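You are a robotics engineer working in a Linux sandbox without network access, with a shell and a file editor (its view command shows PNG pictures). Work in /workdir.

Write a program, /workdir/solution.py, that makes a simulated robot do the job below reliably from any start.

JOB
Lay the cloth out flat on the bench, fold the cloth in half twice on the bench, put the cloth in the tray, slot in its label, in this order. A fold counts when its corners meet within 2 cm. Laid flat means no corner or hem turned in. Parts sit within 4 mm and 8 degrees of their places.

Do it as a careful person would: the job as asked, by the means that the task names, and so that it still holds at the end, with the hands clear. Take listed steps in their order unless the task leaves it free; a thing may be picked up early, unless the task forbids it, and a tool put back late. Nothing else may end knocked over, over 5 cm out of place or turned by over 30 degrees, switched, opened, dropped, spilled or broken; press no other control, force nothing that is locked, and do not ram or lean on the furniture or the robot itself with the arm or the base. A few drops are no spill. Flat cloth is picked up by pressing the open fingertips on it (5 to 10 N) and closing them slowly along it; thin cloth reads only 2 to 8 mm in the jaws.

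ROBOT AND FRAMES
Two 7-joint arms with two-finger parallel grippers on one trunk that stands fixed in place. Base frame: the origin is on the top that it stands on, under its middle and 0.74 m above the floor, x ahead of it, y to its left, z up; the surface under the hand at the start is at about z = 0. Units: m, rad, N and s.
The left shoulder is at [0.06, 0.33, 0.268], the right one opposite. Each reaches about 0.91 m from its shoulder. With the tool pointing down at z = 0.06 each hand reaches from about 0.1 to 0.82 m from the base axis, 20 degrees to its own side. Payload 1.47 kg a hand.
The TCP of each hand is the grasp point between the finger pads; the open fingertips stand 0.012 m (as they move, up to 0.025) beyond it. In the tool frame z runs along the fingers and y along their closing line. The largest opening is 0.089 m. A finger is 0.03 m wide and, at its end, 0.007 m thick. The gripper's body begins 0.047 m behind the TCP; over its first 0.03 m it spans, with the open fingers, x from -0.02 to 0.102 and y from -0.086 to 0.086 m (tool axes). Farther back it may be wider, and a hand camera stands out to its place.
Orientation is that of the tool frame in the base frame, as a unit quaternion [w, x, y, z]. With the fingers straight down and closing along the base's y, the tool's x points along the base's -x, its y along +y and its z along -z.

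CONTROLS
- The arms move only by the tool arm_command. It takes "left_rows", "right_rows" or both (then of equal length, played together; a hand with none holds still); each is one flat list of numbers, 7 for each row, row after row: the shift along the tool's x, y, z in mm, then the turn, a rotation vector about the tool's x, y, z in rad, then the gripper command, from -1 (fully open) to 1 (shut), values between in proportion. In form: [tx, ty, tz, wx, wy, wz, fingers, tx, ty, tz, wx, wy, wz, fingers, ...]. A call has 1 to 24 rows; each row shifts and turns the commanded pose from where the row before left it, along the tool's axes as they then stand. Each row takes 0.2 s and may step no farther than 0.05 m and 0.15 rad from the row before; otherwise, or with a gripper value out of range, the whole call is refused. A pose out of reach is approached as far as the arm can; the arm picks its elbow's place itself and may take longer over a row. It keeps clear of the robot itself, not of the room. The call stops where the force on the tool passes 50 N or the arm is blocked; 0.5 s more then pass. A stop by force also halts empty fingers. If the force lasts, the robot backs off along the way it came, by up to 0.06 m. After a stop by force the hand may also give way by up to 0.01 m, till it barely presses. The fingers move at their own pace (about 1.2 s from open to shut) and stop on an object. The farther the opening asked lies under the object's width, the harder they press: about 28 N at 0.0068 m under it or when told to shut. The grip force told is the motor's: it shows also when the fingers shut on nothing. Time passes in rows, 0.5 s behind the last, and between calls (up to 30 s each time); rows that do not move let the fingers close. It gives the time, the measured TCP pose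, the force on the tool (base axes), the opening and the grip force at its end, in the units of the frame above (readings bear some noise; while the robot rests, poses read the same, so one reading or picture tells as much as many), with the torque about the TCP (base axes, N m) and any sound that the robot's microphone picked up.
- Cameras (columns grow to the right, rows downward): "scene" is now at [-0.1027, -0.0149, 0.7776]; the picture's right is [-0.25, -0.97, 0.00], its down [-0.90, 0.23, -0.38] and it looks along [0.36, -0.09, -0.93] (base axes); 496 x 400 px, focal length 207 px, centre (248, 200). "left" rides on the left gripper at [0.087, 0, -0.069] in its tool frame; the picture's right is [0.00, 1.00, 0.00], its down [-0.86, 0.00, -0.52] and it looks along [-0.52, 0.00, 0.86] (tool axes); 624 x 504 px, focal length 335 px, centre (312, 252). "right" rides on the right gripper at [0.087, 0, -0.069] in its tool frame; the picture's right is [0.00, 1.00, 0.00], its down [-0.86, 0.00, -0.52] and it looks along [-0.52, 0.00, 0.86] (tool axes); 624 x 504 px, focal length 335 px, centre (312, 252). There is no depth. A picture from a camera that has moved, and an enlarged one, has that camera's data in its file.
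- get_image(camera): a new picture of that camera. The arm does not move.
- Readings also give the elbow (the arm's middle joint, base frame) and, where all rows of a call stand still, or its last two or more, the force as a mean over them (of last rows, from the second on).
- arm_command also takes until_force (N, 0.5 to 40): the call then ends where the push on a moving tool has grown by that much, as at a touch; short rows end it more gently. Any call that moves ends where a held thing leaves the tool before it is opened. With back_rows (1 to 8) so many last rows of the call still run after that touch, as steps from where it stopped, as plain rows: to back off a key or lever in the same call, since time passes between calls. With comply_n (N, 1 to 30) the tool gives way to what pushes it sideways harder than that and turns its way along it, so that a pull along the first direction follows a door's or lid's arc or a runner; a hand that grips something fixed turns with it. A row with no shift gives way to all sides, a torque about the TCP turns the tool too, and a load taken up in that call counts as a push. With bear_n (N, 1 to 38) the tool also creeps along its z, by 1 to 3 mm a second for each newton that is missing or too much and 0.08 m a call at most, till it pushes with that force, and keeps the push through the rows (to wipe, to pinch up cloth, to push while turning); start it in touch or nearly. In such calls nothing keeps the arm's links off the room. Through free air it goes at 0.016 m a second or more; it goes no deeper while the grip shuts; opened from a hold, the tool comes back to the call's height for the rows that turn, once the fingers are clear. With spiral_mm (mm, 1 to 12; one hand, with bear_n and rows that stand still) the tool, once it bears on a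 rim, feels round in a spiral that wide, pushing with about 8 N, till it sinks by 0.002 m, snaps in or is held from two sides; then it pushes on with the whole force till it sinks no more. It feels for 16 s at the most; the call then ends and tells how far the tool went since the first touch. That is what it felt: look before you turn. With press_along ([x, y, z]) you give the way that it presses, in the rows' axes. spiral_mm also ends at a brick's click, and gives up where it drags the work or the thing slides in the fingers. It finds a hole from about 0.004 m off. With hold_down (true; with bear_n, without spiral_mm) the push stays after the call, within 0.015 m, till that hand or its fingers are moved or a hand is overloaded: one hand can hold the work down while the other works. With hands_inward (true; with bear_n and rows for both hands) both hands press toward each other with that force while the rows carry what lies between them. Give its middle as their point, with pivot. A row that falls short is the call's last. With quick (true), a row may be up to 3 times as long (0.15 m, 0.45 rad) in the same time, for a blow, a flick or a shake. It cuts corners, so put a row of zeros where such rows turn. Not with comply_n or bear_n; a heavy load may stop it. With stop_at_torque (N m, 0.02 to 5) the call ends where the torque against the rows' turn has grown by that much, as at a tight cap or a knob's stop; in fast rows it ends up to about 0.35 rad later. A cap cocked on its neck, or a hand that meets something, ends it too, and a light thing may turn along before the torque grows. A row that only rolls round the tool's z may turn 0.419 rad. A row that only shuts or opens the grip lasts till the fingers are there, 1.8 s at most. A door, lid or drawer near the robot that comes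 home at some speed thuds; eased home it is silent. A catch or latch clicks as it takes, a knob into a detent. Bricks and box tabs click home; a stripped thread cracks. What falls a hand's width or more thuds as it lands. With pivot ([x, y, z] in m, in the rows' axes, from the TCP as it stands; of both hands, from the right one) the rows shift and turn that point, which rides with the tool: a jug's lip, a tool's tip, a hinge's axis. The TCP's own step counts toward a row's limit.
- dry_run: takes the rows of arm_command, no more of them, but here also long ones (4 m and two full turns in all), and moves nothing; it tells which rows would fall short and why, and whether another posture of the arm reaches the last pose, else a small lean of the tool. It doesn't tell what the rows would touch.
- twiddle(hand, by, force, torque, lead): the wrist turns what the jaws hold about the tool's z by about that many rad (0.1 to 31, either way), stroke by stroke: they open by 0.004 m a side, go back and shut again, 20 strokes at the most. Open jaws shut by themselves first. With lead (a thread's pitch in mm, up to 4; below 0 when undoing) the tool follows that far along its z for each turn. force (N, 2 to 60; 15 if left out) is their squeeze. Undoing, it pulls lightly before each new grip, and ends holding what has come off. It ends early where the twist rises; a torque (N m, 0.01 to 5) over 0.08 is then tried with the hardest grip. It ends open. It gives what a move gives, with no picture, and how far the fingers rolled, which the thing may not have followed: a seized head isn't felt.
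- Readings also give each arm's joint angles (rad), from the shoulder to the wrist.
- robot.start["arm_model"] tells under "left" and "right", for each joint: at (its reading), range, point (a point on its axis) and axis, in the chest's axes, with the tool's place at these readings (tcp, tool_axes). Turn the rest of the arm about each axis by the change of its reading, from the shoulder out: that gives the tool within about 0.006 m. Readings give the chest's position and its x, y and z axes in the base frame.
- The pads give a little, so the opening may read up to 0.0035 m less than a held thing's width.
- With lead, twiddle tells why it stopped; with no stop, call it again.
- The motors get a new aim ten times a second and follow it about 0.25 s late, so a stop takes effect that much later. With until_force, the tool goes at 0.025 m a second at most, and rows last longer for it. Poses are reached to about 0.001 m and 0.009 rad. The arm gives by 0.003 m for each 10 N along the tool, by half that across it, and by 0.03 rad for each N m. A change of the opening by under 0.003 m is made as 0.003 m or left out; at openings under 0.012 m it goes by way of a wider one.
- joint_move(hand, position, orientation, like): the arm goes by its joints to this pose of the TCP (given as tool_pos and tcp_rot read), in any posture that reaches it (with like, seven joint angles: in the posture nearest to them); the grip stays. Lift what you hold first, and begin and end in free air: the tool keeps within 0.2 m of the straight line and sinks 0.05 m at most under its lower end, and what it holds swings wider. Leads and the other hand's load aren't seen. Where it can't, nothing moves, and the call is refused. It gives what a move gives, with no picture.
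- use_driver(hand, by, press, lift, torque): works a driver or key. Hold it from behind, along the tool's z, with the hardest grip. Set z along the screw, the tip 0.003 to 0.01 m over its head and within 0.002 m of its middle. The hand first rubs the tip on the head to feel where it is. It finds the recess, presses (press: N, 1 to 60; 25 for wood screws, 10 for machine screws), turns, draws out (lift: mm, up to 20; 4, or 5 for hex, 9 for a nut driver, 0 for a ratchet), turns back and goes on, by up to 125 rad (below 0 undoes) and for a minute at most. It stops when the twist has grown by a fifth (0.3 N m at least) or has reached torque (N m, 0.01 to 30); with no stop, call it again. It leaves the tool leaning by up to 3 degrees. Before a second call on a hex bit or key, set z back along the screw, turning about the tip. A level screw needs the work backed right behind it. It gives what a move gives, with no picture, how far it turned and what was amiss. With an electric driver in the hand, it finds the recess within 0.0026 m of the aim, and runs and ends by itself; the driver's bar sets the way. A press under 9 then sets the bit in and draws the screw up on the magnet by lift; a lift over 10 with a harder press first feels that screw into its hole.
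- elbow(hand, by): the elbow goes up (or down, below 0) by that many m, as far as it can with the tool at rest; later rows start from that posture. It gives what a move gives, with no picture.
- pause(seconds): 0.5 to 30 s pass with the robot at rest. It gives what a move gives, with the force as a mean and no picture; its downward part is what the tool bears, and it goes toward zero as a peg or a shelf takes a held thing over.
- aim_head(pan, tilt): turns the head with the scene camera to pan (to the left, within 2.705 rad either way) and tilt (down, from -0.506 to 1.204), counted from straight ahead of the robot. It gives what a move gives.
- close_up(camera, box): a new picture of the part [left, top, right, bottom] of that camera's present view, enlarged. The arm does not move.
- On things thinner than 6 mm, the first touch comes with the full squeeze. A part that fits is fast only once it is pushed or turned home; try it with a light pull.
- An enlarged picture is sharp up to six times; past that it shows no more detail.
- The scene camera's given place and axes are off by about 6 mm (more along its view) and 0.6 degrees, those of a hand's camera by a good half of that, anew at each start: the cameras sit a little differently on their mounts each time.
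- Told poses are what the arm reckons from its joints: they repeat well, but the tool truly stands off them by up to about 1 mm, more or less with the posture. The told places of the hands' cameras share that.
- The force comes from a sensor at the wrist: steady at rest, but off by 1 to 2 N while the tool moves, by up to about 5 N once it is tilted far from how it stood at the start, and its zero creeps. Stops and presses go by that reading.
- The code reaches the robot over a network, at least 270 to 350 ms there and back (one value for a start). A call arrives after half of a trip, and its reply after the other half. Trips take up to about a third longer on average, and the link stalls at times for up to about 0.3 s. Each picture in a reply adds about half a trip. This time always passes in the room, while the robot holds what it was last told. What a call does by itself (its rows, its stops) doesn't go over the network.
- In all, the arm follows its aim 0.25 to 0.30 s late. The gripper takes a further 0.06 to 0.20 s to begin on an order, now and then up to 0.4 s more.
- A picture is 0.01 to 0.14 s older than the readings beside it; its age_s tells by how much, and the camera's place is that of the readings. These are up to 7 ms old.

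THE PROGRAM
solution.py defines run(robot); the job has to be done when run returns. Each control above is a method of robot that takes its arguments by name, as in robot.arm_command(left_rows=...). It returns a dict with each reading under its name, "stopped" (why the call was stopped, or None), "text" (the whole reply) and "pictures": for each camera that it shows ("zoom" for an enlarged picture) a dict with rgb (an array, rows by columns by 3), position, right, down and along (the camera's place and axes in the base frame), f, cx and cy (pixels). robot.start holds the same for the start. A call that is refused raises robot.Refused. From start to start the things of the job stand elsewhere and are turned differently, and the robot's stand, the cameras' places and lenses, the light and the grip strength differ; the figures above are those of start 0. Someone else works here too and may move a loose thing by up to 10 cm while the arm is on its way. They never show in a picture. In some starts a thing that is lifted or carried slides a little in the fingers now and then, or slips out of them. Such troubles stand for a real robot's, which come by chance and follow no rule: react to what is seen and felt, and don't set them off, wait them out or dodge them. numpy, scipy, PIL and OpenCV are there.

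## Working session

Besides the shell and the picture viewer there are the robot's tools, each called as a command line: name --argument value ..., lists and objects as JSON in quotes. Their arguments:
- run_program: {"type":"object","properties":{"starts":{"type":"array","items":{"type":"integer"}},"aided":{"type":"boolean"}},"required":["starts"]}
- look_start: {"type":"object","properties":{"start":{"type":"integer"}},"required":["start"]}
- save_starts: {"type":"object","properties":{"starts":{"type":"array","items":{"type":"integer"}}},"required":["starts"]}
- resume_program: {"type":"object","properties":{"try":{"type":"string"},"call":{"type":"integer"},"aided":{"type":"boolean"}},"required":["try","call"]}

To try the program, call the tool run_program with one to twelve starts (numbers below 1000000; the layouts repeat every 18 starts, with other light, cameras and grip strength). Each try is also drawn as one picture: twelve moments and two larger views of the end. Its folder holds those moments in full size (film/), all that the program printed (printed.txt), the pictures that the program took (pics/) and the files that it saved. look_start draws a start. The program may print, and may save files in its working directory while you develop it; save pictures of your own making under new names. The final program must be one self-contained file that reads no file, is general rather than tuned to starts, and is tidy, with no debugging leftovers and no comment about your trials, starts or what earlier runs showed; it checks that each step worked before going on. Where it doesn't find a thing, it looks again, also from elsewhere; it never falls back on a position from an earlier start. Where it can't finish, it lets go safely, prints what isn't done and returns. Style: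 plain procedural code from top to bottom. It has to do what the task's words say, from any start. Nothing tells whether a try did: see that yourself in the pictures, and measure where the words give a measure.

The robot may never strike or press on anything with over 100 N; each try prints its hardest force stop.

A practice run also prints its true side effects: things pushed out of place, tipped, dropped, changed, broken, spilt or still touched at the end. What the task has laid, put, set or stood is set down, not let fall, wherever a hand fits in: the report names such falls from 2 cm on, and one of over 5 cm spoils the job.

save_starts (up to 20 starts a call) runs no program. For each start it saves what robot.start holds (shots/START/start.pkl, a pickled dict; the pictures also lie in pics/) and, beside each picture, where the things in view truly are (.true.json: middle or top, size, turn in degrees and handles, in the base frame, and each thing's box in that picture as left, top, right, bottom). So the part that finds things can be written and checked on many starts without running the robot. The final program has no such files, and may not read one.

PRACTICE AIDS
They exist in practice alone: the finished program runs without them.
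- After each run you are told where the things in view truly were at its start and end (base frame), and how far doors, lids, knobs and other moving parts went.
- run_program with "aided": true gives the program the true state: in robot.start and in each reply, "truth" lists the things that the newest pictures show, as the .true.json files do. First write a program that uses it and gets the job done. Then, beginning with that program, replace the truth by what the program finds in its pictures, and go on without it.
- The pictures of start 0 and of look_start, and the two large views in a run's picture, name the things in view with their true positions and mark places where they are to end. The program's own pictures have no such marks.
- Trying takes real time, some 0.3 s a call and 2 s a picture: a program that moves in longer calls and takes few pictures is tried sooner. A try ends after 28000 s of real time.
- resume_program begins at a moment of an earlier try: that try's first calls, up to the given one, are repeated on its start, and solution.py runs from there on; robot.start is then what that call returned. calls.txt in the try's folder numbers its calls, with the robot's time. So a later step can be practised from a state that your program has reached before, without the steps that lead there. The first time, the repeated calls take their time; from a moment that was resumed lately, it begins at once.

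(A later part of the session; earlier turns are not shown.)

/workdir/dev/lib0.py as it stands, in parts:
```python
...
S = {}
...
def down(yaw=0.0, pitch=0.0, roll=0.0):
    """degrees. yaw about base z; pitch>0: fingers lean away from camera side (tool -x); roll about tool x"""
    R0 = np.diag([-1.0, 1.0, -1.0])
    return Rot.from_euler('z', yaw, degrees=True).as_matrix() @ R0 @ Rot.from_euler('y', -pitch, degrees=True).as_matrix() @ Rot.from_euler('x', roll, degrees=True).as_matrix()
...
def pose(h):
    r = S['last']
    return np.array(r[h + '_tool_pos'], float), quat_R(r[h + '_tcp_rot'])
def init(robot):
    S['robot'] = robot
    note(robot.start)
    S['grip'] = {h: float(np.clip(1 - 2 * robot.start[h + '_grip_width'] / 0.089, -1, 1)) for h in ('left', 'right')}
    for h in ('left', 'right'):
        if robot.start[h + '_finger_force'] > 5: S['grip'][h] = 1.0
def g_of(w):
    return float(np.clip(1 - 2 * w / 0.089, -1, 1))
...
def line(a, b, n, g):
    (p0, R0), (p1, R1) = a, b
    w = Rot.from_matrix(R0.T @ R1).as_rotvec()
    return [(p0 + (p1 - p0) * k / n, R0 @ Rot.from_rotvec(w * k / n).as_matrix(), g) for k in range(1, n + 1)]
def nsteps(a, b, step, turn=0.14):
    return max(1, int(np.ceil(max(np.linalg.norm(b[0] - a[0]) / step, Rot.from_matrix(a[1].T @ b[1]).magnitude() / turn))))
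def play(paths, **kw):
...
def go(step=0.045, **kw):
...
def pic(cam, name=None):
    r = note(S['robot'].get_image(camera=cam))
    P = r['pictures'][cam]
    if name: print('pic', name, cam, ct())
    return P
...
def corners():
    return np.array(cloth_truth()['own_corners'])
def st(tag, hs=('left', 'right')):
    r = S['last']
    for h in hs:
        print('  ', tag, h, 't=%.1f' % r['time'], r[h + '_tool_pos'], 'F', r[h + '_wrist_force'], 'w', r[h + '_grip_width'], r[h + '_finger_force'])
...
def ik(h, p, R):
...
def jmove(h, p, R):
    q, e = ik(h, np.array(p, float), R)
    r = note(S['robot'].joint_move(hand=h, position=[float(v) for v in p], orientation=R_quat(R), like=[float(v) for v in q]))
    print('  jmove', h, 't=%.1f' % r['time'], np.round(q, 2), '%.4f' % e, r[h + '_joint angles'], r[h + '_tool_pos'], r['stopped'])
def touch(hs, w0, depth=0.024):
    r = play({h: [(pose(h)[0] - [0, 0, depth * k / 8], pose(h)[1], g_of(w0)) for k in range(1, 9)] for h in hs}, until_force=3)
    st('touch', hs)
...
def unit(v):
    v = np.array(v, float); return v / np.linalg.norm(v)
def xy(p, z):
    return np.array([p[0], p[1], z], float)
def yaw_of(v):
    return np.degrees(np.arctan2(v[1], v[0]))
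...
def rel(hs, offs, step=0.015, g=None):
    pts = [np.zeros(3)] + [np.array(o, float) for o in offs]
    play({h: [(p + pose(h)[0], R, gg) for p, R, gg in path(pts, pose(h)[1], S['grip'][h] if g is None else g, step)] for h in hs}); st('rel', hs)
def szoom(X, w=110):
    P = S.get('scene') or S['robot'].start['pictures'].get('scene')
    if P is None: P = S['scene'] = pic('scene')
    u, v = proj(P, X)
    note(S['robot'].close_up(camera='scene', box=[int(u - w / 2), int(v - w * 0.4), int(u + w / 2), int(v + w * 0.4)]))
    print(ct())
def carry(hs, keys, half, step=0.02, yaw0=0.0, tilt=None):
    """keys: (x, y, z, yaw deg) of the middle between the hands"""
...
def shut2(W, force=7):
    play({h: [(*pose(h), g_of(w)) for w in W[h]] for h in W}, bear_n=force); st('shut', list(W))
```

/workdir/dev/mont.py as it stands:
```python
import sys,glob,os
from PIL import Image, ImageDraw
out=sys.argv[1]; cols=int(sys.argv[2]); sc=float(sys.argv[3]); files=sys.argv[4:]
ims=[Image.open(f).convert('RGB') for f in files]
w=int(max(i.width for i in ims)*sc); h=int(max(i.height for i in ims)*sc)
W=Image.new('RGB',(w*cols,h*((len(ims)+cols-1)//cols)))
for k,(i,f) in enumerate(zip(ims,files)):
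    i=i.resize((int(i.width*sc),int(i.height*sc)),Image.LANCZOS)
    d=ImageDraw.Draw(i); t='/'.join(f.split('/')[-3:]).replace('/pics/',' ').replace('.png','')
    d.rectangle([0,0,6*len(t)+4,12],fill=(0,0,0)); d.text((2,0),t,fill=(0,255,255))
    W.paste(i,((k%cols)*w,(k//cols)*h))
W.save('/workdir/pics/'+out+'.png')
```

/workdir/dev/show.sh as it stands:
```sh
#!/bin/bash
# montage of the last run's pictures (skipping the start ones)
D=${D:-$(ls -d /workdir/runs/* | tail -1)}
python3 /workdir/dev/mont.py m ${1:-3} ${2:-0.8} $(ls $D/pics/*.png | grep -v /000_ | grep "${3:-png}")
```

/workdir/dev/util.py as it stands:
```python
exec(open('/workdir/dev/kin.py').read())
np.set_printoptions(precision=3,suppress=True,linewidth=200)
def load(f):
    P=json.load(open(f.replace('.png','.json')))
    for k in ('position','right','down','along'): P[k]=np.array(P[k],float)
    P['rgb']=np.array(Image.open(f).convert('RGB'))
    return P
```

run_program --starts '[0]' --aided true

```text
start 0: the program ran to its end; ended at 42 s after 22 calls; force stops 0; side effects: none; picture: runs/018_start0/film.png
truly, at the start (base frame, m): cloth middle [0.198, -0.669, 0.006], its own corners [[0.308, -0.799, 0.003], [0.356, -0.597, 0.005], [0.068, -0.557, 0.001], [0.05, -0.694, 0.001]], 60% lying open; bench top [0.225, -0.22, 0.0], turned 90.0 degrees; tray top [0.38, 0.01, 0.014], turned 90.0 degrees; label card middle [0.55, -0.03, 0.035], turned 90.0 degrees; tray middle [0.38, 0.01, 0.037], turned 90.0 degrees; fabric project board middle [0.42, 0.01, 0.012], turned 90.0 degrees
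truly, at the end (base frame, m): cloth middle [0.198, -0.669, 0.006], its own corners [[0.308, -0.799, 0.003], [0.356, -0.597, 0.005], [0.068, -0.557, 0.001], [0.05, -0.694, 0.001]], 60% lying open; bench top [0.225, -0.22, 0.0], turned 90.0 degrees; tray top [0.38, 0.01, 0.014], turned 90.0 degrees; label card middle [0.55, -0.03, 0.035], turned 90.0 degrees; fabric project board middle [0.42, 0.01, 0.012], turned 90.0 degrees; tray middle [0.38, 0.01, 0.037], turned 90.0 degrees
[0.5 0.9 0.2] rot 0.009 F [-0.3, -0.1, 0.4] w 0.0502 0.1
  go right t=11.9 [ 0.48 -0.39  0.12] err mm [0.5 0.  0. ] rot 0.005 F [0.2, 0.1, -0.3] w 0.0502 0.0
25 25 every row is in reach
   sep 0.0603 [0.817, 0.77, 0.108, 1.374, 0.321, 0.689, 2.229] [-0.318, 0.065, 0.154, 2.327, 0.546, 0.911, 1.033] [-0.01 -0.42 -0.91] [-0.1, -0.1, -0.6] 
  go left t=16.9 [ 0.48 -0.19  0.12] err mm [-0.4  0.6  0.6] rot 0.005 F [-0.5, 0.0, -0.2] w 0.0502 0.1
  go right t=16.9 [ 0.48 -0.39  0.12] err mm [-0.6 -0.1  1.1] rot 0.004 F [0.0, 0.0, -0.2] w 0.0502 0.0
20 20 every row is in reach
   sep 0.0589 [0.871, 0.808, 0.045, 1.272, 0.251, 0.799, 2.318] [-0.278, 0.04, 0.161, 2.346, 0.452, 0.852, 1.136] [ 0.   -0.34 -0.94] [0.0, 0.3, -0.2] 
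  go left t=22.4 [ 0.48 -0.19  0.12] err mm [-0.7 -0.1 -0.3] rot 0.006 F [-0.3, -0.2, -0.1] w 0.0502 0.0
  go right t=22.4 [ 0.48 -0.39  0.12] err mm [-0.5 -0.2 -0.3] rot 0.003 F [0.1, 0.1, -0.1] w 0.0502 0.1
15 15 every row is in reach
   sep 0.0627 [0.901, 0.855, 0.007, 1.159, 0.204, 0.927, 2.367] [-0.25, 0.016, 0.159, 2.363, 0.37, 0.82, 1.223] [-0.   -0.26 -0.96] [-0.8, 3.7, 0.7] 
  go left t=27.3 [ 0.48 -0.19  0.12] err mm [-1.7 -1.1  0.7] rot 0.006 F [-0.1, -0.1, -0.4] w 0.0502 0.1
  go right t=27.3 [ 0.48 -0.39  0.12] err mm [ 0.3  1.9 -0.5] rot 0.007 F [0.0, -0.1, -0.2] w 0.0502 0.1
10 10 every row is in reach
   sep 0.074 [0.927, 0.892, -0.026, 1.077, 0.162, 1.007, 2.402] [-0.236, 0.014, 0.15, 2.361, 0.291, 0.803, 1.29] [ 0.01 -0.21 -0.98] [-4.6, 18.8, 2.5] 
  go left t=33.0 [ 0.48 -0.19  0.12] err mm [-5.  -6.4  2.6] rot 0.040 F [-0.1, -0.2, 0.2] w 0.0502 0.1
  go right t=33.0 [ 0.48 -0.39  0.12] err mm [-1.4  9.3  1.6] rot 0.047 F [0.0, 0.1, 0.1] w 0.0502 0.1
20 0 every row is in reach
   sep 0.0773 [0.862, 0.785, 0.038, 1.309, 0.274, 0.778, 2.29] [-0.188, 0.01, 0.185, 2.367, 0.01, 0.775, 1.564] [ 0.01 -0.35 -0.94] [-5.5, 21.0, 3.9] 
  go left t=39.0 [ 0.48 -0.19  0.12] err mm [-4.8 -6.   1.9] rot 0.054 F [-0.1, 0.0, 0.0] w 0.0502 0.2
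  go right t=39.0 [ 0.48 -0.39  0.12] err mm [-0.5 11.2  4.5] rot 0.058 F [0.0, 0.3, 0.1] w 0.0502 0.0
0 0 left hand would fall short: row 8, 9, 10, 11, 12 (row 8: the arm would meet the other arm; short by 0.004 m and 0.0 rad; no clear posture reaches the last pose from here; it does with the tool turned by [0.0, -0.524, -0.035] rad about the base axes)
   sep 0.1101 [0.953, 1.145, -0.084, 0.569, 0.079, 1.431, 2.468] [-0.206, 0.002, 0.154, 2.367, 0.009, 0.771, 1.525] [-0.  0. -1.] [-10.9, 23.4, 1.8]
```

```bash
cd /workdir/dev; cat kin.py; python3 - <<'E'
exec(open('/workdir/dev/util.py').read())
m=S['robot'].start['arm_model']['right']
print(m['range']); print(np.array(m['point'])); print(np.array(m['axis'])); print(m['at'])
for h,p,R in [('right',[0.34,-0.30,0.10],down(90,15)),('right',[0.34,-0.33,0.10],down(100,15)),('right',[0.34,-0.33,0.10],down(100,20)),('right',[0.36,-0.30,0.10],down(90,15)),('right',[0.336,-0.473,0.15],down(108,0)),
   ('left',[0.50,-0.20,0.26],down(270,12)),('left',[0.52,-0.20,0.26],down(270,12)),('left',[0.52,-0.20,0.03],down(270,12)),('left',[0.34,-0.20,0.10],down(270,12)),('left',[0.34,-0.23,0.10],down(280,12)),('left',[0.45,0.06,0.05],down(270,12)),('left',[0.32,0.06,0.05],down(270,12)),('right',[0.32,-0.04,0.05],down(90,12))]:
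    q,e=ik(h,np.array(p),R); print(h,p,q,'%.4f'%e)
E
```

```text
exec(open('/workdir/dev/lib0.py').read())
class Rb: pass
rb=Rb(); rb.start=pickle.load(open('/workdir/shots/0/start.pkl','rb')); S['robot']=rb
[[-3.05433, 3.05433], [-2.02458, 2.05949], [-3.05433, 3.05433], [-0.05236, 3.15905], [-3.05433, 3.05433], [-1.65806, 3.10669], [-3.05433, 3.05433]]
[[ 0.06  -0.33   0.   ]
 [ 0.06  -0.33   0.   ]
 [-0.019 -0.192  0.246]
 [ 0.024 -0.21   0.27 ]
 [ 0.327 -0.38   0.324]
 [ 0.327 -0.38   0.324]
 [ 0.39  -0.421  0.227]]
[[ 0.     0.     1.   ]
 [ 0.868  0.497  0.   ]
 [-0.27   0.472  0.839]
 [ 0.506  0.811 -0.293]
 [ 0.837 -0.544 -0.06 ]
 [ 0.545  0.838  0.   ]
 [-0.     0.001 -1.   ]]
[-1.05086, -0.57474, 0.56898, 2.13262, 0.2981, 1.51163, 2.56651]
right [0.34, -0.3, 0.1] [-0.046 -0.419 -0.     2.861  0.389  0.751  1.232] 0.0000
right [0.34, -0.33, 0.1] [-0.154 -0.368  0.     2.807  0.342  0.819  0.993] 0.0000
right [0.34, -0.33, 0.1] [-0.209 -0.327 -0.     2.775  0.426  0.875  0.882] 0.0000
right [0.36, -0.3, 0.1] [-0.04  -0.338 -0.     2.797  0.397  0.733  1.228] 0.0000
right [0.336, -0.473, 0.15] [-0.478 -0.445 -0.     2.706 -0.     0.881  0.779] 0.0000
left [0.5, -0.2, 0.26] [0.832 0.68  0.    1.036 0.147 1.273 2.371] 0.0000
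left [0.52, -0.2, 0.26] [0.809 0.765 0.    0.894 0.148 1.333 2.356] 0.0000
left [0.52, -0.2, 0.03] [0.821 0.933 0.    1.267 0.199 0.797 2.263] 0.0000
left [0.34, -0.2, 0.1] [ 1.06   0.462 -0.     1.863  0.171  0.64   2.503] 0.0000
left [0.34, -0.23, 0.1] [1.092 0.532 0.    1.757 0.102 0.655 2.763] 0.0000
left [0.45, 0.06, 0.05] [0.569 0.266 0.    2.317 0.392 0.477 1.798] 0.0000
left [0.32, 0.06, 0.05] [ 0.795 -0.002 -0.     2.697  0.467  0.33   1.932] 0.0000
right [0.32, -0.04, 0.05] [0.831 0.035 0.    2.653 0.449 0.328 1.985] 0.0000
```

```bash
cd /workdir/dev; cat >> lib0.py <<'E'
def drag(h, pts, force=4, step=0.015, turn=0.1):
    """pts: list of (xy, yaw deg total change)"""
    p0, R0 = pose(h); cur = (p0, R0); P = [(p0, R0, S['grip'][h])] * 3
    for q, a in pts:
        nxt = (xy(q, p0[2]), Rot.from_euler('z', a, degrees=True).as_matrix() @ R0)
        P += line(cur, nxt, nsteps(cur, nxt, step, turn), S['grip'][h]); cur = nxt
    play({h: P}, bear_n=force); st('dragged', [h])
E
cat > e15.py <<'E'
def run(robot):
    init(robot)
    t0=time.time()
    C=corners()[:,:2]
    L,Rr=(C[1]+C[2])/2,(C[0]+C[3])/2
    e=unit(L-Rr); u=np.array([e[1],-e[0]])
    p=(L+Rr)/2-u*0.07
    w=0.06
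    a=yaw_of(e)
    go(right=(xy(p,0.10),down(a-90+90-90+90),g_of(w)))
    go(right=(xy(p,0.04),None))
    touch(['right'],w)
    drag('right',[(p,180-a),([0.39,-0.25],180-a)])
    go(right=(xy(pose('right')[0],0.10),None,-1))
    go(right=([0.52,-0.28,0.25],down(180)))
    pic('right','e')
    print(time.time()-t0)
E
cat lib0.py e15.py > ../solution.py
```

```text
(no output)
```

resume_program --try "013_start0" --call 32 --aided true

```text
start 0: the program ran to its end; ended at 86 s after 7 calls; force stops 0; side effects: none; picture: runs/019_start0/film.png
truly, at the start (base frame, m): cloth middle [0.198, -0.669, 0.006], its own corners [[0.308, -0.799, 0.003], [0.356, -0.597, 0.005], [0.068, -0.557, 0.001], [0.05, -0.694, 0.001]], 60% lying open; bench top [0.225, -0.22, 0.0], turned 90.0 degrees; tray top [0.38, 0.01, 0.014], turned 90.0 degrees; label card middle [0.55, -0.03, 0.035], turned 90.0 degrees; tray middle [0.38, 0.01, 0.037], turned 90.0 degrees; fabric project board middle [0.42, 0.01, 0.012], turned 90.0 degrees
truly, at the end (base frame, m): cloth middle [0.396, -0.243, 0.003], its own corners [[0.538, -0.188, 0.003], [0.248, -0.182, 0.002], [0.247, -0.18, 0.001], [0.536, -0.187, 0.001]], 48% lying open; bench top [0.225, -0.22, 0.0], turned 90.0 degrees; tray top [0.38, 0.01, 0.014], turned 90.0 degrees; label card middle [0.55, -0.03, 0.035], turned 90.0 degrees; tray middle [0.38, 0.01, 0.037], turned 90.0 degrees; fabric project board middle [0.42, 0.01, 0.012], turned 90.0 degrees
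  go right t=73.1 [ 0.3799 -0.314   0.1   ] err mm [-0.6 -0.3 -0.5] rot 0.008 F [-0.1, -0.1, -0.2] w 0.0597 0.1
  go right t=74.4 [ 0.3799 -0.314   0.04  ] err mm [-0.1  0.1  0.6] rot 0.004 F [0.2, -0.6, -0.1] w 0.0597 0.0
stopped: stopped in row 8 (right hand): the force on the tool changed by as muc
   touch right t=76.8 [0.3803, -0.3141, 0.0227] F [0.1, 0.0, 1.0] w 0.0597 0.2
   dragged right t=82.1 [0.3901, -0.2507, 0.0224] F [-0.2, -0.8, 3.4] w 0.0597 0.6
  go right t=83.4 [ 0.3901 -0.2507  0.1   ] err mm [-0.6  0.3 -1.1] rot 0.003 F [0.1, -0.2, 0.0] w 0.0888 0.2
  go right t=85.4 [ 0.52 -0.28  0.25] err mm [ 1.1 -1.3 -0.4] rot 0.007 F [0.0, 0.2, -0.2] w 0.0888 0.1
pic e right open 0.48 top 0.025 C [[538, -188, 3], [248, -182, 2], [247, -180, 1], [536, -187, 1]] sides [290.0, 2.0, 289.0, 3.0] {}
17.164306640625
```

```bash
cd /workdir; ls runs/019_start0/pics; tail -3 runs/019_start0/calls.txt; dev/show.sh 1 1.3
```

```text
044_right.json
044_right.png
053_right.json
053_right.png
37 83.4 s arm_command
38 85.4 s arm_command
39 85.7 s get_image
```

View /workdir/pics/m.png

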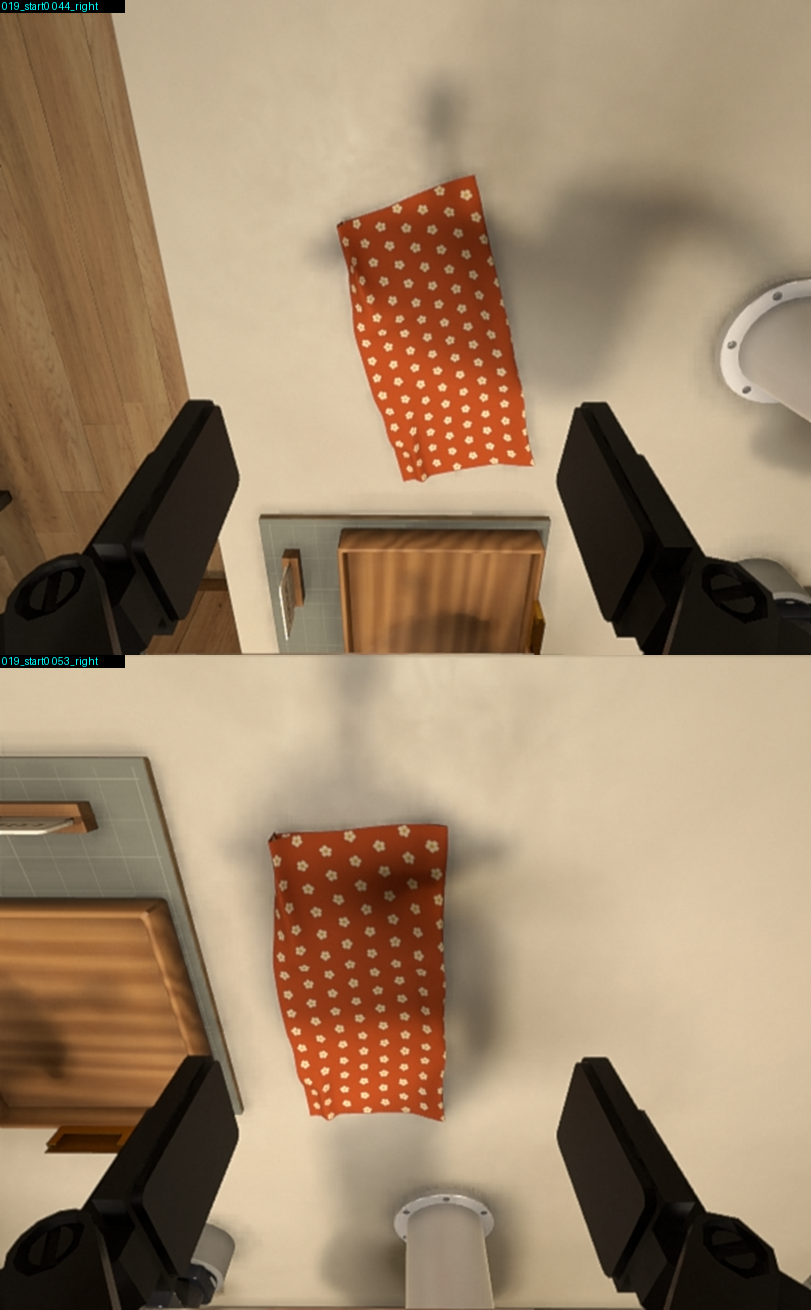

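```bash
cd /workdir/dev; cat > e16.py <<'E'
def run(robot):
    init(robot)
    t0=time.time()
    C=corners()[:,:2]
    F,N=(C[0]+C[3])/2,(C[1]+C[2])/2
    u=unit(F-N); v=np.array([-u[1],u[0]]); a=yaw_of(u)
    wid=0.127
    half=wid/2-0.021
    m=F-v*wid/2-u*0.04
    Y={'left':270,'right':90}; T={'left':14,'right':14}
    hs=['left','right']
    W={h:[.06,.06,.05,.04,.03,.02,0,0,0] for h in hs}
    go(right=(xy(m-v*0.06,0.10),down(90+a,14),g_of(0.06)))
    jmove('left',xy(m+v*0.10,0.15),down(270+a,14))
    S['grip']['left']=g_of(0.06)
    carry(hs,[(*m,0.09,a),(*m,0.042,a)],half,0.03,Y,T)
    for h in hs: touch([h],0.06)
    def z2(s=False):
        pic('left','a'); pic('right')
        if s: szoom([0.42,-0.25,0.08],130)
    z2()
    shut2(W)
    z2()
    o=np.array([0.50,-0.25])
    rel(hs,[[0,0,0.008]],step=0.004)
    carry(hs,[(*m,0.06,a),(*o,0.275,0)],half,0.02,Y,T)
    z2(1)
    u=np.array([1.,0])
    carry(hs,[(*(o-u*0.02),0.245,0),(*(o-u*0.16),0.125,0)],half,0.015,Y,T)
    z2(1)
    C=corners()[:,:2]
    b=(C[1]+C[2])/2; b[1]=o[1]
    carry(hs,[(*(b-u*0.10),0.09,0),(*(b-u*0.055),0.06,0),(*(b-u*0.03),0.045,0),(*(b-u*0.03),0.037,0)],half,0.012,Y,T)
    z2()
    play({h:[(*pose(h),g_of(0.06))]*3 for h in hs})
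    rel(hs,[[0,0,0.06]])
    z2()
    go(left=([0.45,-0.05,0.2],None))
    go(right=([0.52,-0.28,0.22],down(180),-1))
    pic('right','e')
    print(time.time()-t0)
E
cat lib0.py e16.py > ../solution.py
```

```text
(no output)
```

resume_program --try "019_start0" --call 39 --aided true

```text
start 0: the program ran to its end; ended at 140 s after 30 calls; force stops 0; side effects: none; picture: runs/020_start0/film.png
truly, at the start (base frame, m): cloth middle [0.198, -0.669, 0.006], its own corners [[0.308, -0.799, 0.003], [0.356, -0.597, 0.005], [0.068, -0.557, 0.001], [0.05, -0.694, 0.001]], 60% lying open; bench top [0.225, -0.22, 0.0], turned 90.0 degrees; tray top [0.38, 0.01, 0.014], turned 90.0 degrees; label card middle [0.55, -0.03, 0.035], turned 90.0 degrees; tray middle [0.38, 0.01, 0.037], turned 90.0 degrees; fabric project board middle [0.42, 0.01, 0.012], turned 90.0 degrees
truly, at the end (base frame, m): cloth middle [0.423, -0.248, 0.008], its own corners [[0.464, -0.17, 0.001], [0.472, -0.182, 0.001], [0.493, -0.2, 0.001], [0.48, -0.187, 0.001]], 25% lying open; bench top [0.225, -0.22, 0.0], turned 90.0 degrees; tray top [0.38, 0.01, 0.014], turned 90.0 degrees; label card middle [0.55, -0.03, 0.035], turned 90.0 degrees; tray middle [0.38, 0.01, 0.037], turned 90.0 degrees; fabric project board middle [0.42, 0.01, 0.012], turned 90.0 degrees
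: the force on the tool changed by as muc
   touch right t=100.1 [0.4945, -0.2918, 0.0256] F [0.3, -0.4, 1.2] w 0.0601 0.1
pic a left open 0.49 top 0.014 C [[537, -189, 1], [248, -181, 2], [248, -180, 1], [535, -186, 0]] sides [289.0, 1.0, 287.0, 4.0] {}
   shut left t=110.2 [0.4957, -0.2113, 0.0291] F [-1.3, -1.4, 7.6] w 0.0033 8.9
   shut right t=110.2 [0.4966, -0.2916, 0.0291] F [0.3, 1.0, 7.1] w 0.0026 28.0
pic a left open 0.40 top 0.028 C [[511, -192, 1], [276, -188, 2], [275, -187, 1], [517, -189, 1]] sides [235.0, 2.0, 242.0, 7.0] {}
   rel left t=112.4 [0.4952, -0.2096, 0.0308] F [-0.4, -2.7, 0.1] w 0.0033 7.5
   rel right t=112.4 [0.494, -0.2909, 0.0327] F [0.2, 2.2, -0.2] w 0.0026 28.0
   carry left t=115.9 [0.4993, -0.2083, 0.2747] F [-0.1, -5.3, -0.5] w 0.0033 7.8
   carry right t=115.9 [0.4992, -0.2916, 0.2744] F [0.1, 5.1, -0.2] w 0.0026 28.1
pic a left open 0.08 top 0.274 C [[509, -184, 243], [492, -183, 26], [498, -193, 22], [514, -186, 228]] sides [218.0, 12.0, 207.0, 16.0] {}
open 0.07 top 0.274 C [[509, -185, 243], [495, -183, 26], [500, -194, 22], [514, -186, 228]] sides [217.0, 13.0, 207.0, 16.0] {}
   carry left t=121.9 [0.3404, -0.2085, 0.1267] F [-0.2, -7.4, 0.0] w 0.0033 8.9
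   carry right t=121.9 [0.3397, -0.2926, 0.1255] F [0.5, 6.9, 0.6] w 0.0026 27.9
pic a left open 0.26 top 0.124 C [[350, -186, 94], [471, -183, 1], [493, -200, 1], [355, -187, 78]] sides [153.0, 28.0, 159.0, 17.0] {}
open 0.26 top 0.124 C [[350, -186, 94], [471, -183, 1], [493, -200, 1], [355, -187, 78]] sides [153.0, 28.0, 159.0, 17.0] {}
   carry left t=127.0 [0.4516, -0.2081, 0.037] F [-0.1, -7.5, 0.0] w 0.0033 8.4
   carry right t=127.0 [0.4514, -0.2924, 0.0375] F [0.2, 6.9, 0.5] w 0.0026 27.7
pic a left open 0.22 top 0.036 C [[462, -186, 6], [472, -182, 1], [493, -200, 1], [474, -187, 3]] sides [12.0, 28.0, 23.0, 12.0] {}
   rel left t=133.2 [0.4532, -0.2052, 0.0941] F [-0.7, -0.5, 0.0] w 0.0597 0.0
   rel right t=133.2 [0.4517, -0.2953, 0.0969] F [0.1, -0.3, -0.3] w 0.0597 0.1
pic a left open 0.25 top 0.035 C [[464, -170, 1], [472, -182, 1], [493, -200, 1], [480, -187, 1]] sides [14.0, 28.0, 18.0, 23.0] {}
  go left t=136.2 [ 0.45 -0.05  0.2 ] err mm [0.1 0.5 1. ] rot 0.000 F [-0.5, 0.0, 0.3] w 0.0597 0.1
  go right t=139.5 [ 0.52 -0.28  0.22] err mm [0.7 0.7 0.9] rot 0.003 F [-0.1, -0.1, -0.2] w 0.0888 0.0
pic e right open 0.25 top 0.035 C [[464, -170, 1], [472, -182, 1], [493, -200, 1], [480, -187, 1]] sides [14.0, 28.0, 18.0, 23.0] {}
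133.026775598526
```

```bash
cd /workdir; cut -c1-220 $(ls -d runs/* | tail -1)/printed.txt; dev/show.sh 4 0.65
```

```text
  go right t=89.1 [ 0.4942 -0.3101  0.1   ] err mm [-0.1 -0.8 -0.3] rot 0.006 F [0.3, -0.2, -0.1] w 0.0597 0.1
  jmove left t=93.3 [ 0.78  0.56 -0.    1.55  0.23  0.87  2.2 ] 0.0000 [0.798, 0.565, -0.019, 1.543, 0.243, 0.885, 2.189] [0.4985, -0.1505, 0.1497] None
   carry left t=95.2 [0.4966, -0.2073, 0.0427] F [-0.2, -0.2, 0.2] w 0.0604 0.1
   carry right t=95.2 [0.4946, -0.2923, 0.0416] F [0.2, -0.1, -0.6] w 0.0597 0.2
stopped: stopped in row 8 (left hand): the force on the tool changed by as much
   touch left t=97.7 [0.4967, -0.2079, 0.0258] F [0.1, -0.1, 1.3] w 0.0604 0.2
stopped: stopped in row 8 (right hand): the force on the tool changed by as muc
   touch right t=100.1 [0.4945, -0.2918, 0.0256] F [0.3, -0.4, 1.2] w 0.0601 0.1
pic a left open 0.49 top 0.014 C [[537, -189, 1], [248, -181, 2], [248, -180, 1], [535, -186, 0]] sides [289.0, 1.0, 287.0, 4.0] {}
   shut left t=110.2 [0.4957, -0.2113, 0.0291] F [-1.3, -1.4, 7.6] w 0.0033 8.9
   shut right t=110.2 [0.4966, -0.2916, 0.0291] F [0.3, 1.0, 7.1] w 0.0026 28.0
pic a left open 0.40 top 0.028 C [[511, -192, 1], [276, -188, 2], [275, -187, 1], [517, -189, 1]] sides [235.0, 2.0, 242.0, 7.0] {}
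   rel left t=112.4 [0.4952, -0.2096, 0.0308] F [-0.4, -2.7, 0.1] w 0.0033 7.5
   rel right t=112.4 [0.494, -0.2909, 0.0327] F [0.2, 2.2, -0.2] w 0.0026 28.0
   carry left t=115.9 [0.4993, -0.2083, 0.2747] F [-0.1, -5.3, -0.5] w 0.0033 7.8
   carry right t=115.9 [0.4992, -0.2916, 0.2744] F [0.1, 5.1, -0.2] w 0.0026 28.1
pic a left open 0.08 top 0.274 C [[509, -184, 243], [492, -183, 26], [498, -193, 22], [514, -186, 228]] sides [218.0, 12.0, 207.0, 16.0] {}
open 0.07 top 0.274 C [[509, -185, 243], [495, -183, 26], [500, -194, 22], [514, -186, 228]] sides [217.0, 13.0, 207.0, 16.0] {}
   carry left t=121.9 [0.3404, -0.2085, 0.1267] F [-0.2, -7.4, 0.0] w 0.0033 8.9
   carry right t=121.9 [0.3397, -0.2926, 0.1255] F [0.5, 6.9, 0.6] w 0.0026 27.9
pic a left open 0.26 top 0.124 C [[350, -186, 94], [471, -183, 1], [493, -200, 1], [355, -187, 78]] sides [153.0, 28.0, 159.0, 17.0] {}
open 0.26 top 0.124 C [[350, -186, 94], [471, -183, 1], [493, -200, 1], [355, -187, 78]] sides [153.0, 28.0, 159.0, 17.0] {}
   carry left t=127.0 [0.4516, -0.2081, 0.037] F [-0.1, -7.5, 0.0] w 0.0033 8.4
   carry right t=127.0 [0.4514, -0.2924, 0.0375] F [0.2, 6.9, 0.5] w 0.0026 27.7
pic a left open 0.22 top 0.036 C [[462, -186, 6], [472, -182, 1], [493, -200, 1], [474, -187, 3]] sides [12.0, 28.0, 23.0, 12.0] {}
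   rel left t=133.2 [0.4532, -0.2052, 0.0941] F [-0.7, -0.5, 0.0] w 0.0597 0.0
   rel right t=133.2 [0.4517, -0.2953, 0.0969] F [0.1, -0.3, -0.3] w 0.0597 0.1
pic a left open 0.25 top 0.035 C [[464, -170, 1], [472, -182, 1], [493, -200, 1], [480, -187, 1]] sides [14.0, 28.0, 18.0, 23.0] {}
  go left t=136.2 [ 0.45 -0.05  0.2 ] err mm [0.1 0.5 1. ] rot 0.000 F [-0.5, 0.0, 0.3] w 0.0597 0.1
  go right t=139.5 [ 0.52 -0.28  0.22] err mm [0.7 0.7 0.9] rot 0.003 F [-0.1, -0.1, -0.2] w 0.0888 0.0
pic e right open 0.25 top 0.035 C [[464, -170, 1], [472, -182, 1], [493, -200, 1], [480, -187, 1]] sides [14.0, 28.0, 18.0, 23.0] {}
133.026775598526
```

View /workdir/pics/m.png

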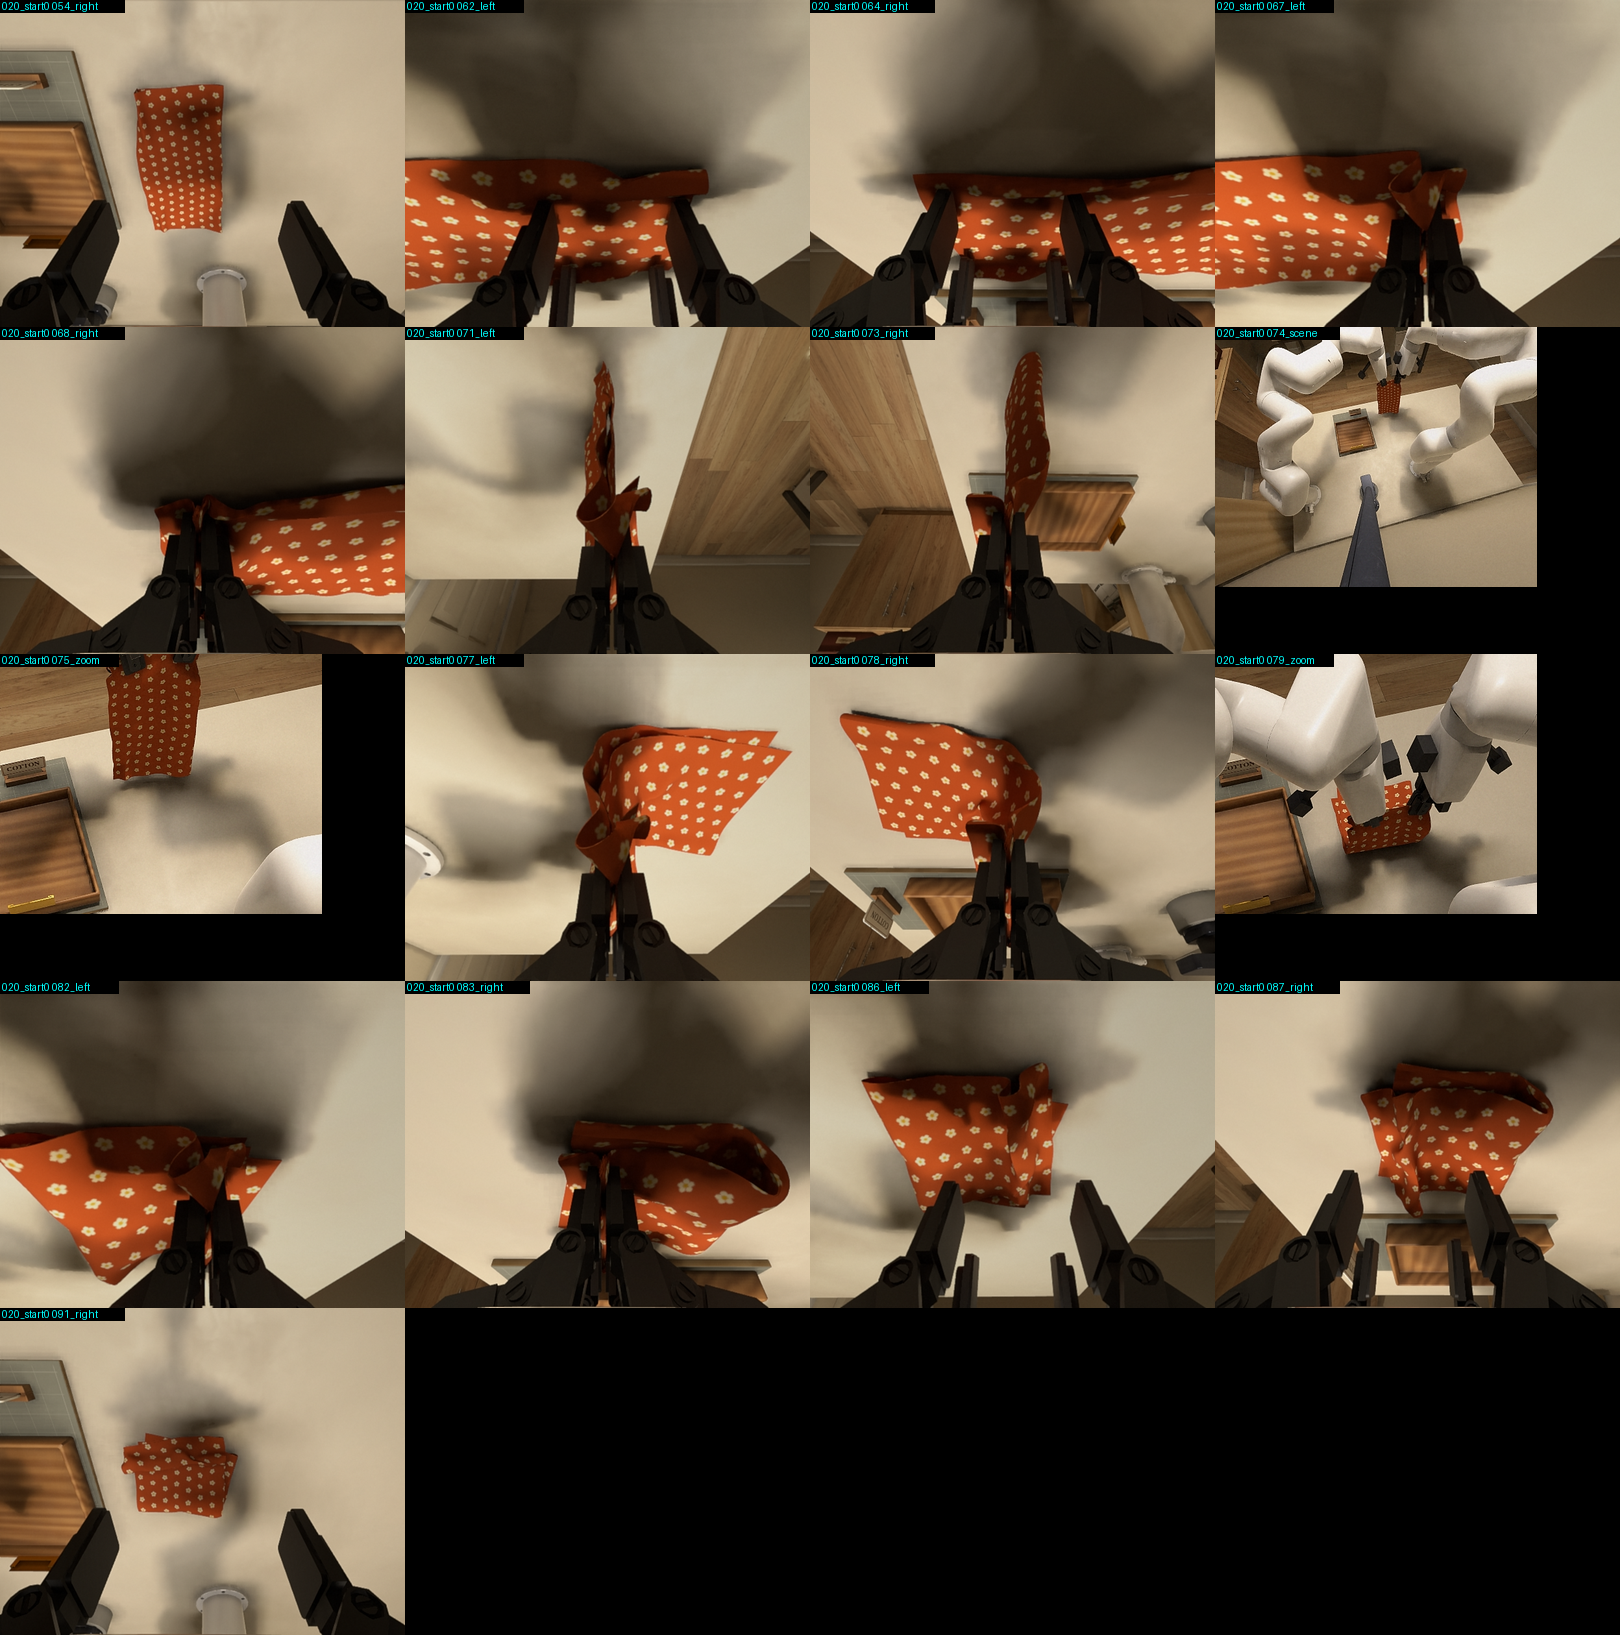

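```bash
cd /workdir; grep -E "open|shut" runs/012_start0/printed.txt | cut -c1-200; D=/workdir/runs/012_start0 dev/show.sh 4 0.6 zoom
```

```text
pic e right open 0.95 top 0.008 C [[509, -470, 3], [516, -191, 5], [219, -181, 1], [233, -462, 1]] sides [279.0, 297.0, 281.0, 276.0] {}
open 0.95 top 0.008 C [[509, -470, 0], [517, -190, 0], [219, -181, 1], [233, -462, 1]] sides [280.0, 298.0, 281.0, 276.0] {}
   shut left t=48.1 [0.5208, -0.2166, 0.0259] F [-1.0, -1.0, 7.0] w 0.0023 4.3
   shut right t=48.1 [0.5063, -0.4474, 0.0256] F [0.2, 1.0, 7.2] w 0.002 27.5
open 0.93 top 0.012 C [[511, -457, 0], [517, -207, 0], [220, -181, 1], [233, -462, 1]] sides [250.0, 298.0, 281.0, 278.0] {}
open 0.52 top 0.102 C [[368, -446, 79], [359, -205, 76], [219, -181, 1], [233, -462, 1]] sides [241.0, 161.0, 281.0, 157.0] {}
open 0.39 top 0.079 C [[280, -442, 55], [262, -202, 57], [219, -181, 1], [233, -462, 1]] sides [241.0, 74.0, 281.0, 74.0] {}
open 0.40 top 0.019 C [[295, -459, 3], [283, -190, 3], [219, -181, 1], [233, -462, 1]] sides [269.0, 65.0, 281.0, 62.0] {}
open 0.40 top 0.019 C [[295, -459, 3], [283, -190, 3], [219, -181, 1], [233, -462, 1]] sides [269.0, 65.0, 281.0, 62.0] {}
```

View /workdir/pics/m.png

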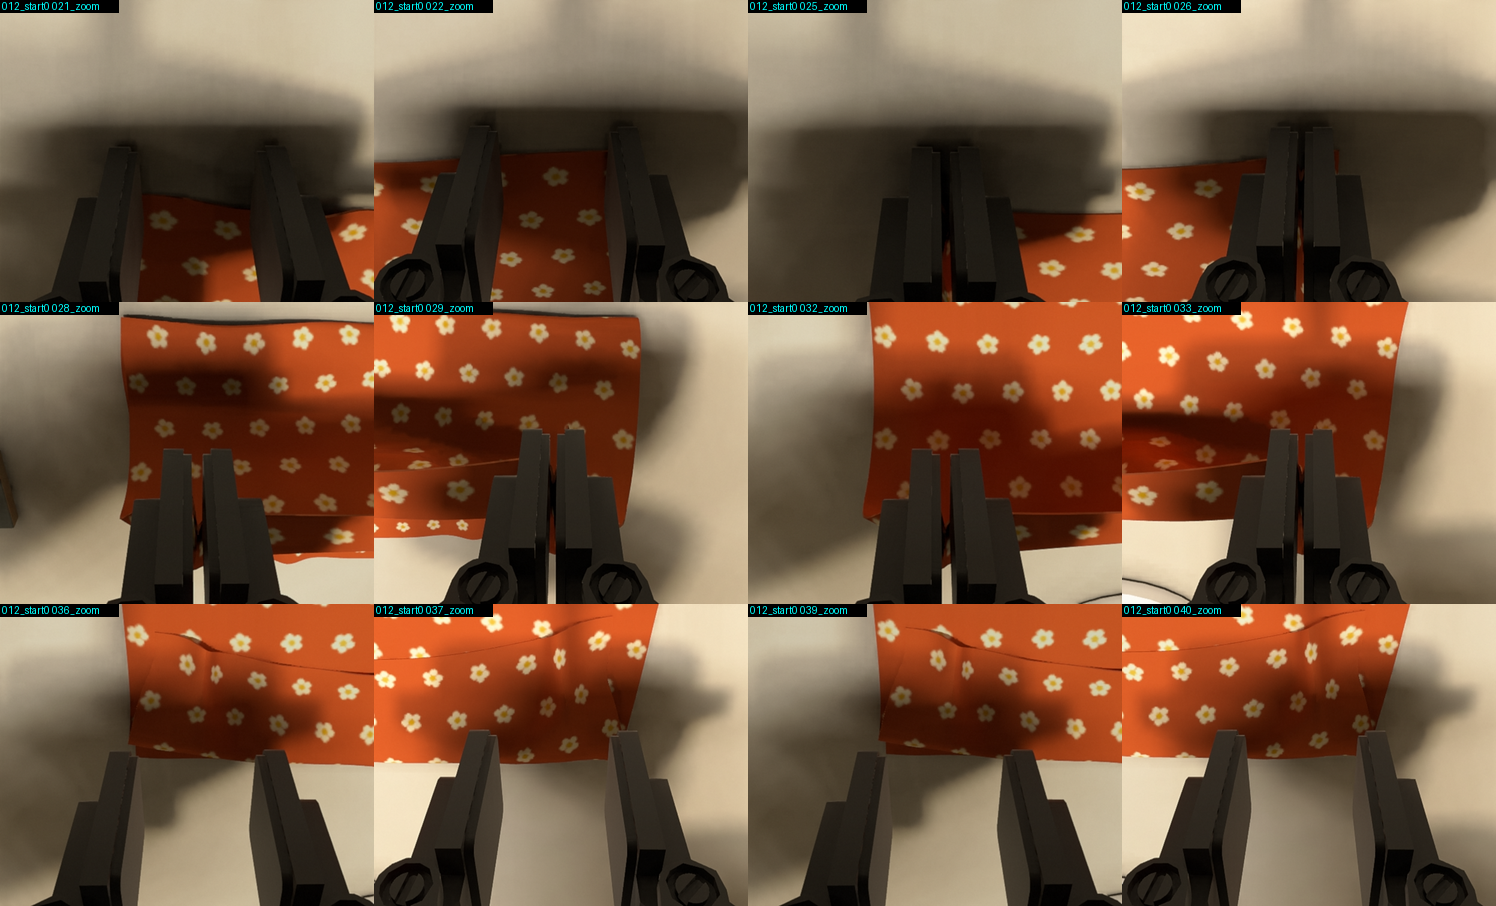

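```bash
cd /workdir; tail -22 runs/012_start0/printed.txt | cut -c1-200; for r in 007 008 009 010 011 014 015 016; do echo == $r; tail -4 runs/${r}_start0/printed.txt | cut -c1-200; done
```

```text
  go right t=34.3 [ 0.5046 -0.4479  0.035 ] err mm [-0.2  0.2 -0.2] rot 0.005 F [0.1, 0.1, 0.3] w 0.0297 0.1
stopped: stopped in row 5 (left hand): the force on the tool changed by as much
   touch left t=36.2 [0.52, -0.2146, 0.0264] F [0.2, -0.4, 0.5] w 0.03 0.1
stopped: stopped in row 5 (right hand): the force on the tool changed by as muc
   touch right t=38.1 [0.5044, -0.4478, 0.0262] F [0.1, 0.1, 0.8] w 0.0297 0.0
open 0.95 top 0.008 C [[509, -470, 0], [517, -190, 0], [219, -181, 1], [233, -462, 1]] sides [280.0, 298.0, 281.0, 276.0] {}
   shut left t=48.1 [0.5208, -0.2166, 0.0259] F [-1.0, -1.0, 7.0] w 0.0023 4.3
   shut right t=48.1 [0.5063, -0.4474, 0.0256] F [0.2, 1.0, 7.2] w 0.002 27.5
open 0.93 top 0.012 C [[511, -457, 0], [517, -207, 0], [220, -181, 1], [233, -462, 1]] sides [250.0, 298.0, 281.0, 278.0] {}
   mid left t=52.4 [0.3634, -0.2083, 0.1133] F [-0.1, -3.0, -0.2] w 0.0026 4.5
   mid right t=52.4 [0.3608, -0.4424, 0.1165] F [0.0, 2.9, -0.1] w 0.002 27.7
open 0.52 top 0.102 C [[368, -446, 79], [359, -205, 76], [219, -181, 1], [233, -462, 1]] sides [241.0, 161.0, 281.0, 157.0] {}
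stopped: stopped in row 8 (right hand): the arm was blocked (forearm on somethi
   end left t=56.9 [0.2646, -0.2066, 0.0933] F [-0.5, -2.2, -0.3] w 0.0026 4.4
   end right t=56.9 [0.2733, -0.4394, 0.0927] F [-0.1, 2.3, 0.0] w 0.002 27.7
open 0.39 top 0.079 C [[280, -442, 55], [262, -202, 57], [219, -181, 1], [233, -462, 1]] sides [241.0, 74.0, 281.0, 74.0] {}
open 0.40 top 0.019 C [[295, -459, 3], [283, -190, 3], [219, -181, 1], [233, -462, 1]] sides [269.0, 65.0, 281.0, 62.0] {}
stopped: stopped in row 2 (right hand): the arm was blocked (forearm on somethi
  go left t=62.1 [ 0.2081 -0.2026  0.09  ] err mm [56.  -2.7  5.1] rot 0.010 F [-1.0, -0.7, -0.7] w 0.0297 0.0
  go right t=62.1 [ 0.2199 -0.4397  0.09  ] err mm [51.1  2.1  2.3] rot 0.012 F [0.1, -0.1, -0.1] w 0.03 0.0
open 0.40 top 0.019 C [[295, -459, 3], [283, -190, 3], [219, -181, 1], [233, -462, 1]] sides [269.0, 65.0, 281.0, 62.0] {}
122.73568344116211
== 007
stopped: stopped in row 7 (right hand): the arm was blocked (upper arm on somet
  go right t=55.6 [ 0.33 -0.35  0.3 ] err mm [ 23.9 -18.7 -32.3] rot 0.069 F [0.0, 0.2, 0.5] w 0.0888 0.1
pic e right open 0.96 top 0.011 C [[511, -526, 3], [551, -241, 5], [256, -196, 1], [231, -468, 1]] sides [288.0, 298.0, 273.0, 286.0] {}
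53.31812787055969
== 008
  go right t=24.8 [ 0.3808 -0.2099  0.1   ] err mm [-0.8 -0.1 -1. ] rot 0.002 F [0.1, -0.2, -0.2] w 0.0752 0.1
  go right t=27.0 [ 0.5  -0.33  0.33] err mm [ 0.8 -0.8 -0.9] rot 0.010 F [0.4, 0.1, -0.1] w 0.0884 0.2
pic e right open 0.95 top 0.008 C [[510, -488, 3], [532, -211, 5], [234, -186, 1], [235, -466, 1]] sides [278.0, 299.0, 280.0, 276.0] {}
34.11643171310425
== 009
  go left t=64.2 [0.4 0.  0.2] err mm [-0.4 -1.8 -0.1] rot 0.003 F [-0.4, 0.0, 0.6] w 0.0399 0.0
  go right t=64.2 [ 0.42 -0.42  0.3 ] err mm [-1.2  0.  -0.1] rot 0.005 F [-0.4, 0.1, 0.3] w 0.0884 0.0
pic e right open 0.45 top 0.023 C [[270, -473, 4], [268, -185, 5], [240, -180, 1], [242, -463, 1]] sides [288.0, 29.0, 283.0, 30.0] {}
65.30837440490723
== 010
  go right t=61.1 [ 0.2469 -0.449   0.09  ] err mm [-0.6 -0.3 -0.1] rot 0.005 F [0.1, -0.2, 0.2] w 0.0399 0.1
open 0.96 top 0.008 C [[520, -497, 2], [538, -214, 5], [243, -185, 1], [237, -465, 1]] sides [284.0, 296.0, 280.0, 285.0] {}
open 0.96 top 0.008 C [[520, -497, 2], [538, -214, 5], [243, -185, 1], [237, -465, 1]] sides [284.0, 296.0, 280.0, 285.0] {}
47.53910183906555
== 011
  go left t=68.1 [0.4 0.  0.2] err mm [-0.5  1.1 -1.2] rot 0.003 F [-0.3, -0.1, 0.2] w 0.03 0.1
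  go right t=68.1 [ 0.42 -0.42  0.3 ] err mm [ 0.1 -0.3  0.3] rot 0.008 F [0.0, 0.1, 0.0] w 0.0884 0.1
pic e right open 0.48 top 0.022 C [[381, -489, 1], [433, -213, 2], [384, -193, 1], [376, -471, 1]] sides [281.0, 53.0, 278.0, 19.0] {}
94.45512771606445
== 014
pic a left open 0.28 top 0.049 C [[548, -335, 1], [548, -328, 1], [434, -366, 10], [426, -317, 1]] sides [7.0, 121.0, 50.0, 123.0] {}
  go right t=121.3 [ 0.52 -0.38  0.22] err mm [ 0.1 -0.2 -1.2] rot 0.006 F [0.0, 0.0, -0.2] w 0.0888 0.0
pic e right open 0.28 top 0.049 C [[548, -335, 1], [548, -328, 1], [434, -366, 10], [426, -317, 1]] sides [7.0, 121.0, 50.0, 123.0] {}
94.30954194068909
== 015
   rel left t=97.5 [0.3622, -0.204, 0.088] F [0.0, -0.3, -0.3] w 0.0 22.3
   rel right t=97.5 [0.4051, -0.4143, 0.0915] F [0.4, -0.1, 0.0] w 0.0026 5.2
pic a right open 0.38 top 0.090 C [[462, -442, 36], [436, -204, 2], [433, -200, 1], [467, -427, 43]] sides [242.0, 5.0, 233.0, 17.0] {}
55.53715777397156
== 016
pic a right open 0.29 top 0.019 C [[550, -336, 2], [513, -318, 4], [499, -309, 2], [503, -320, 1]] sides [41.0, 17.0, 12.0, 50.0] {}
  go right t=109.3 [ 0.52 -0.38  0.22] err mm [ 0.1  0.1 -0.2] rot 0.009 F [0.2, -0.4, 0.1] w 0.0884 0.0
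pic e right open 0.29 top 0.019 C [[550, -336, 2], [513, -318, 4], [499, -309, 2], [503, -320, 1]] sides [41.0, 17.0, 12.0, 50.0] {}
74.95540809631348
```

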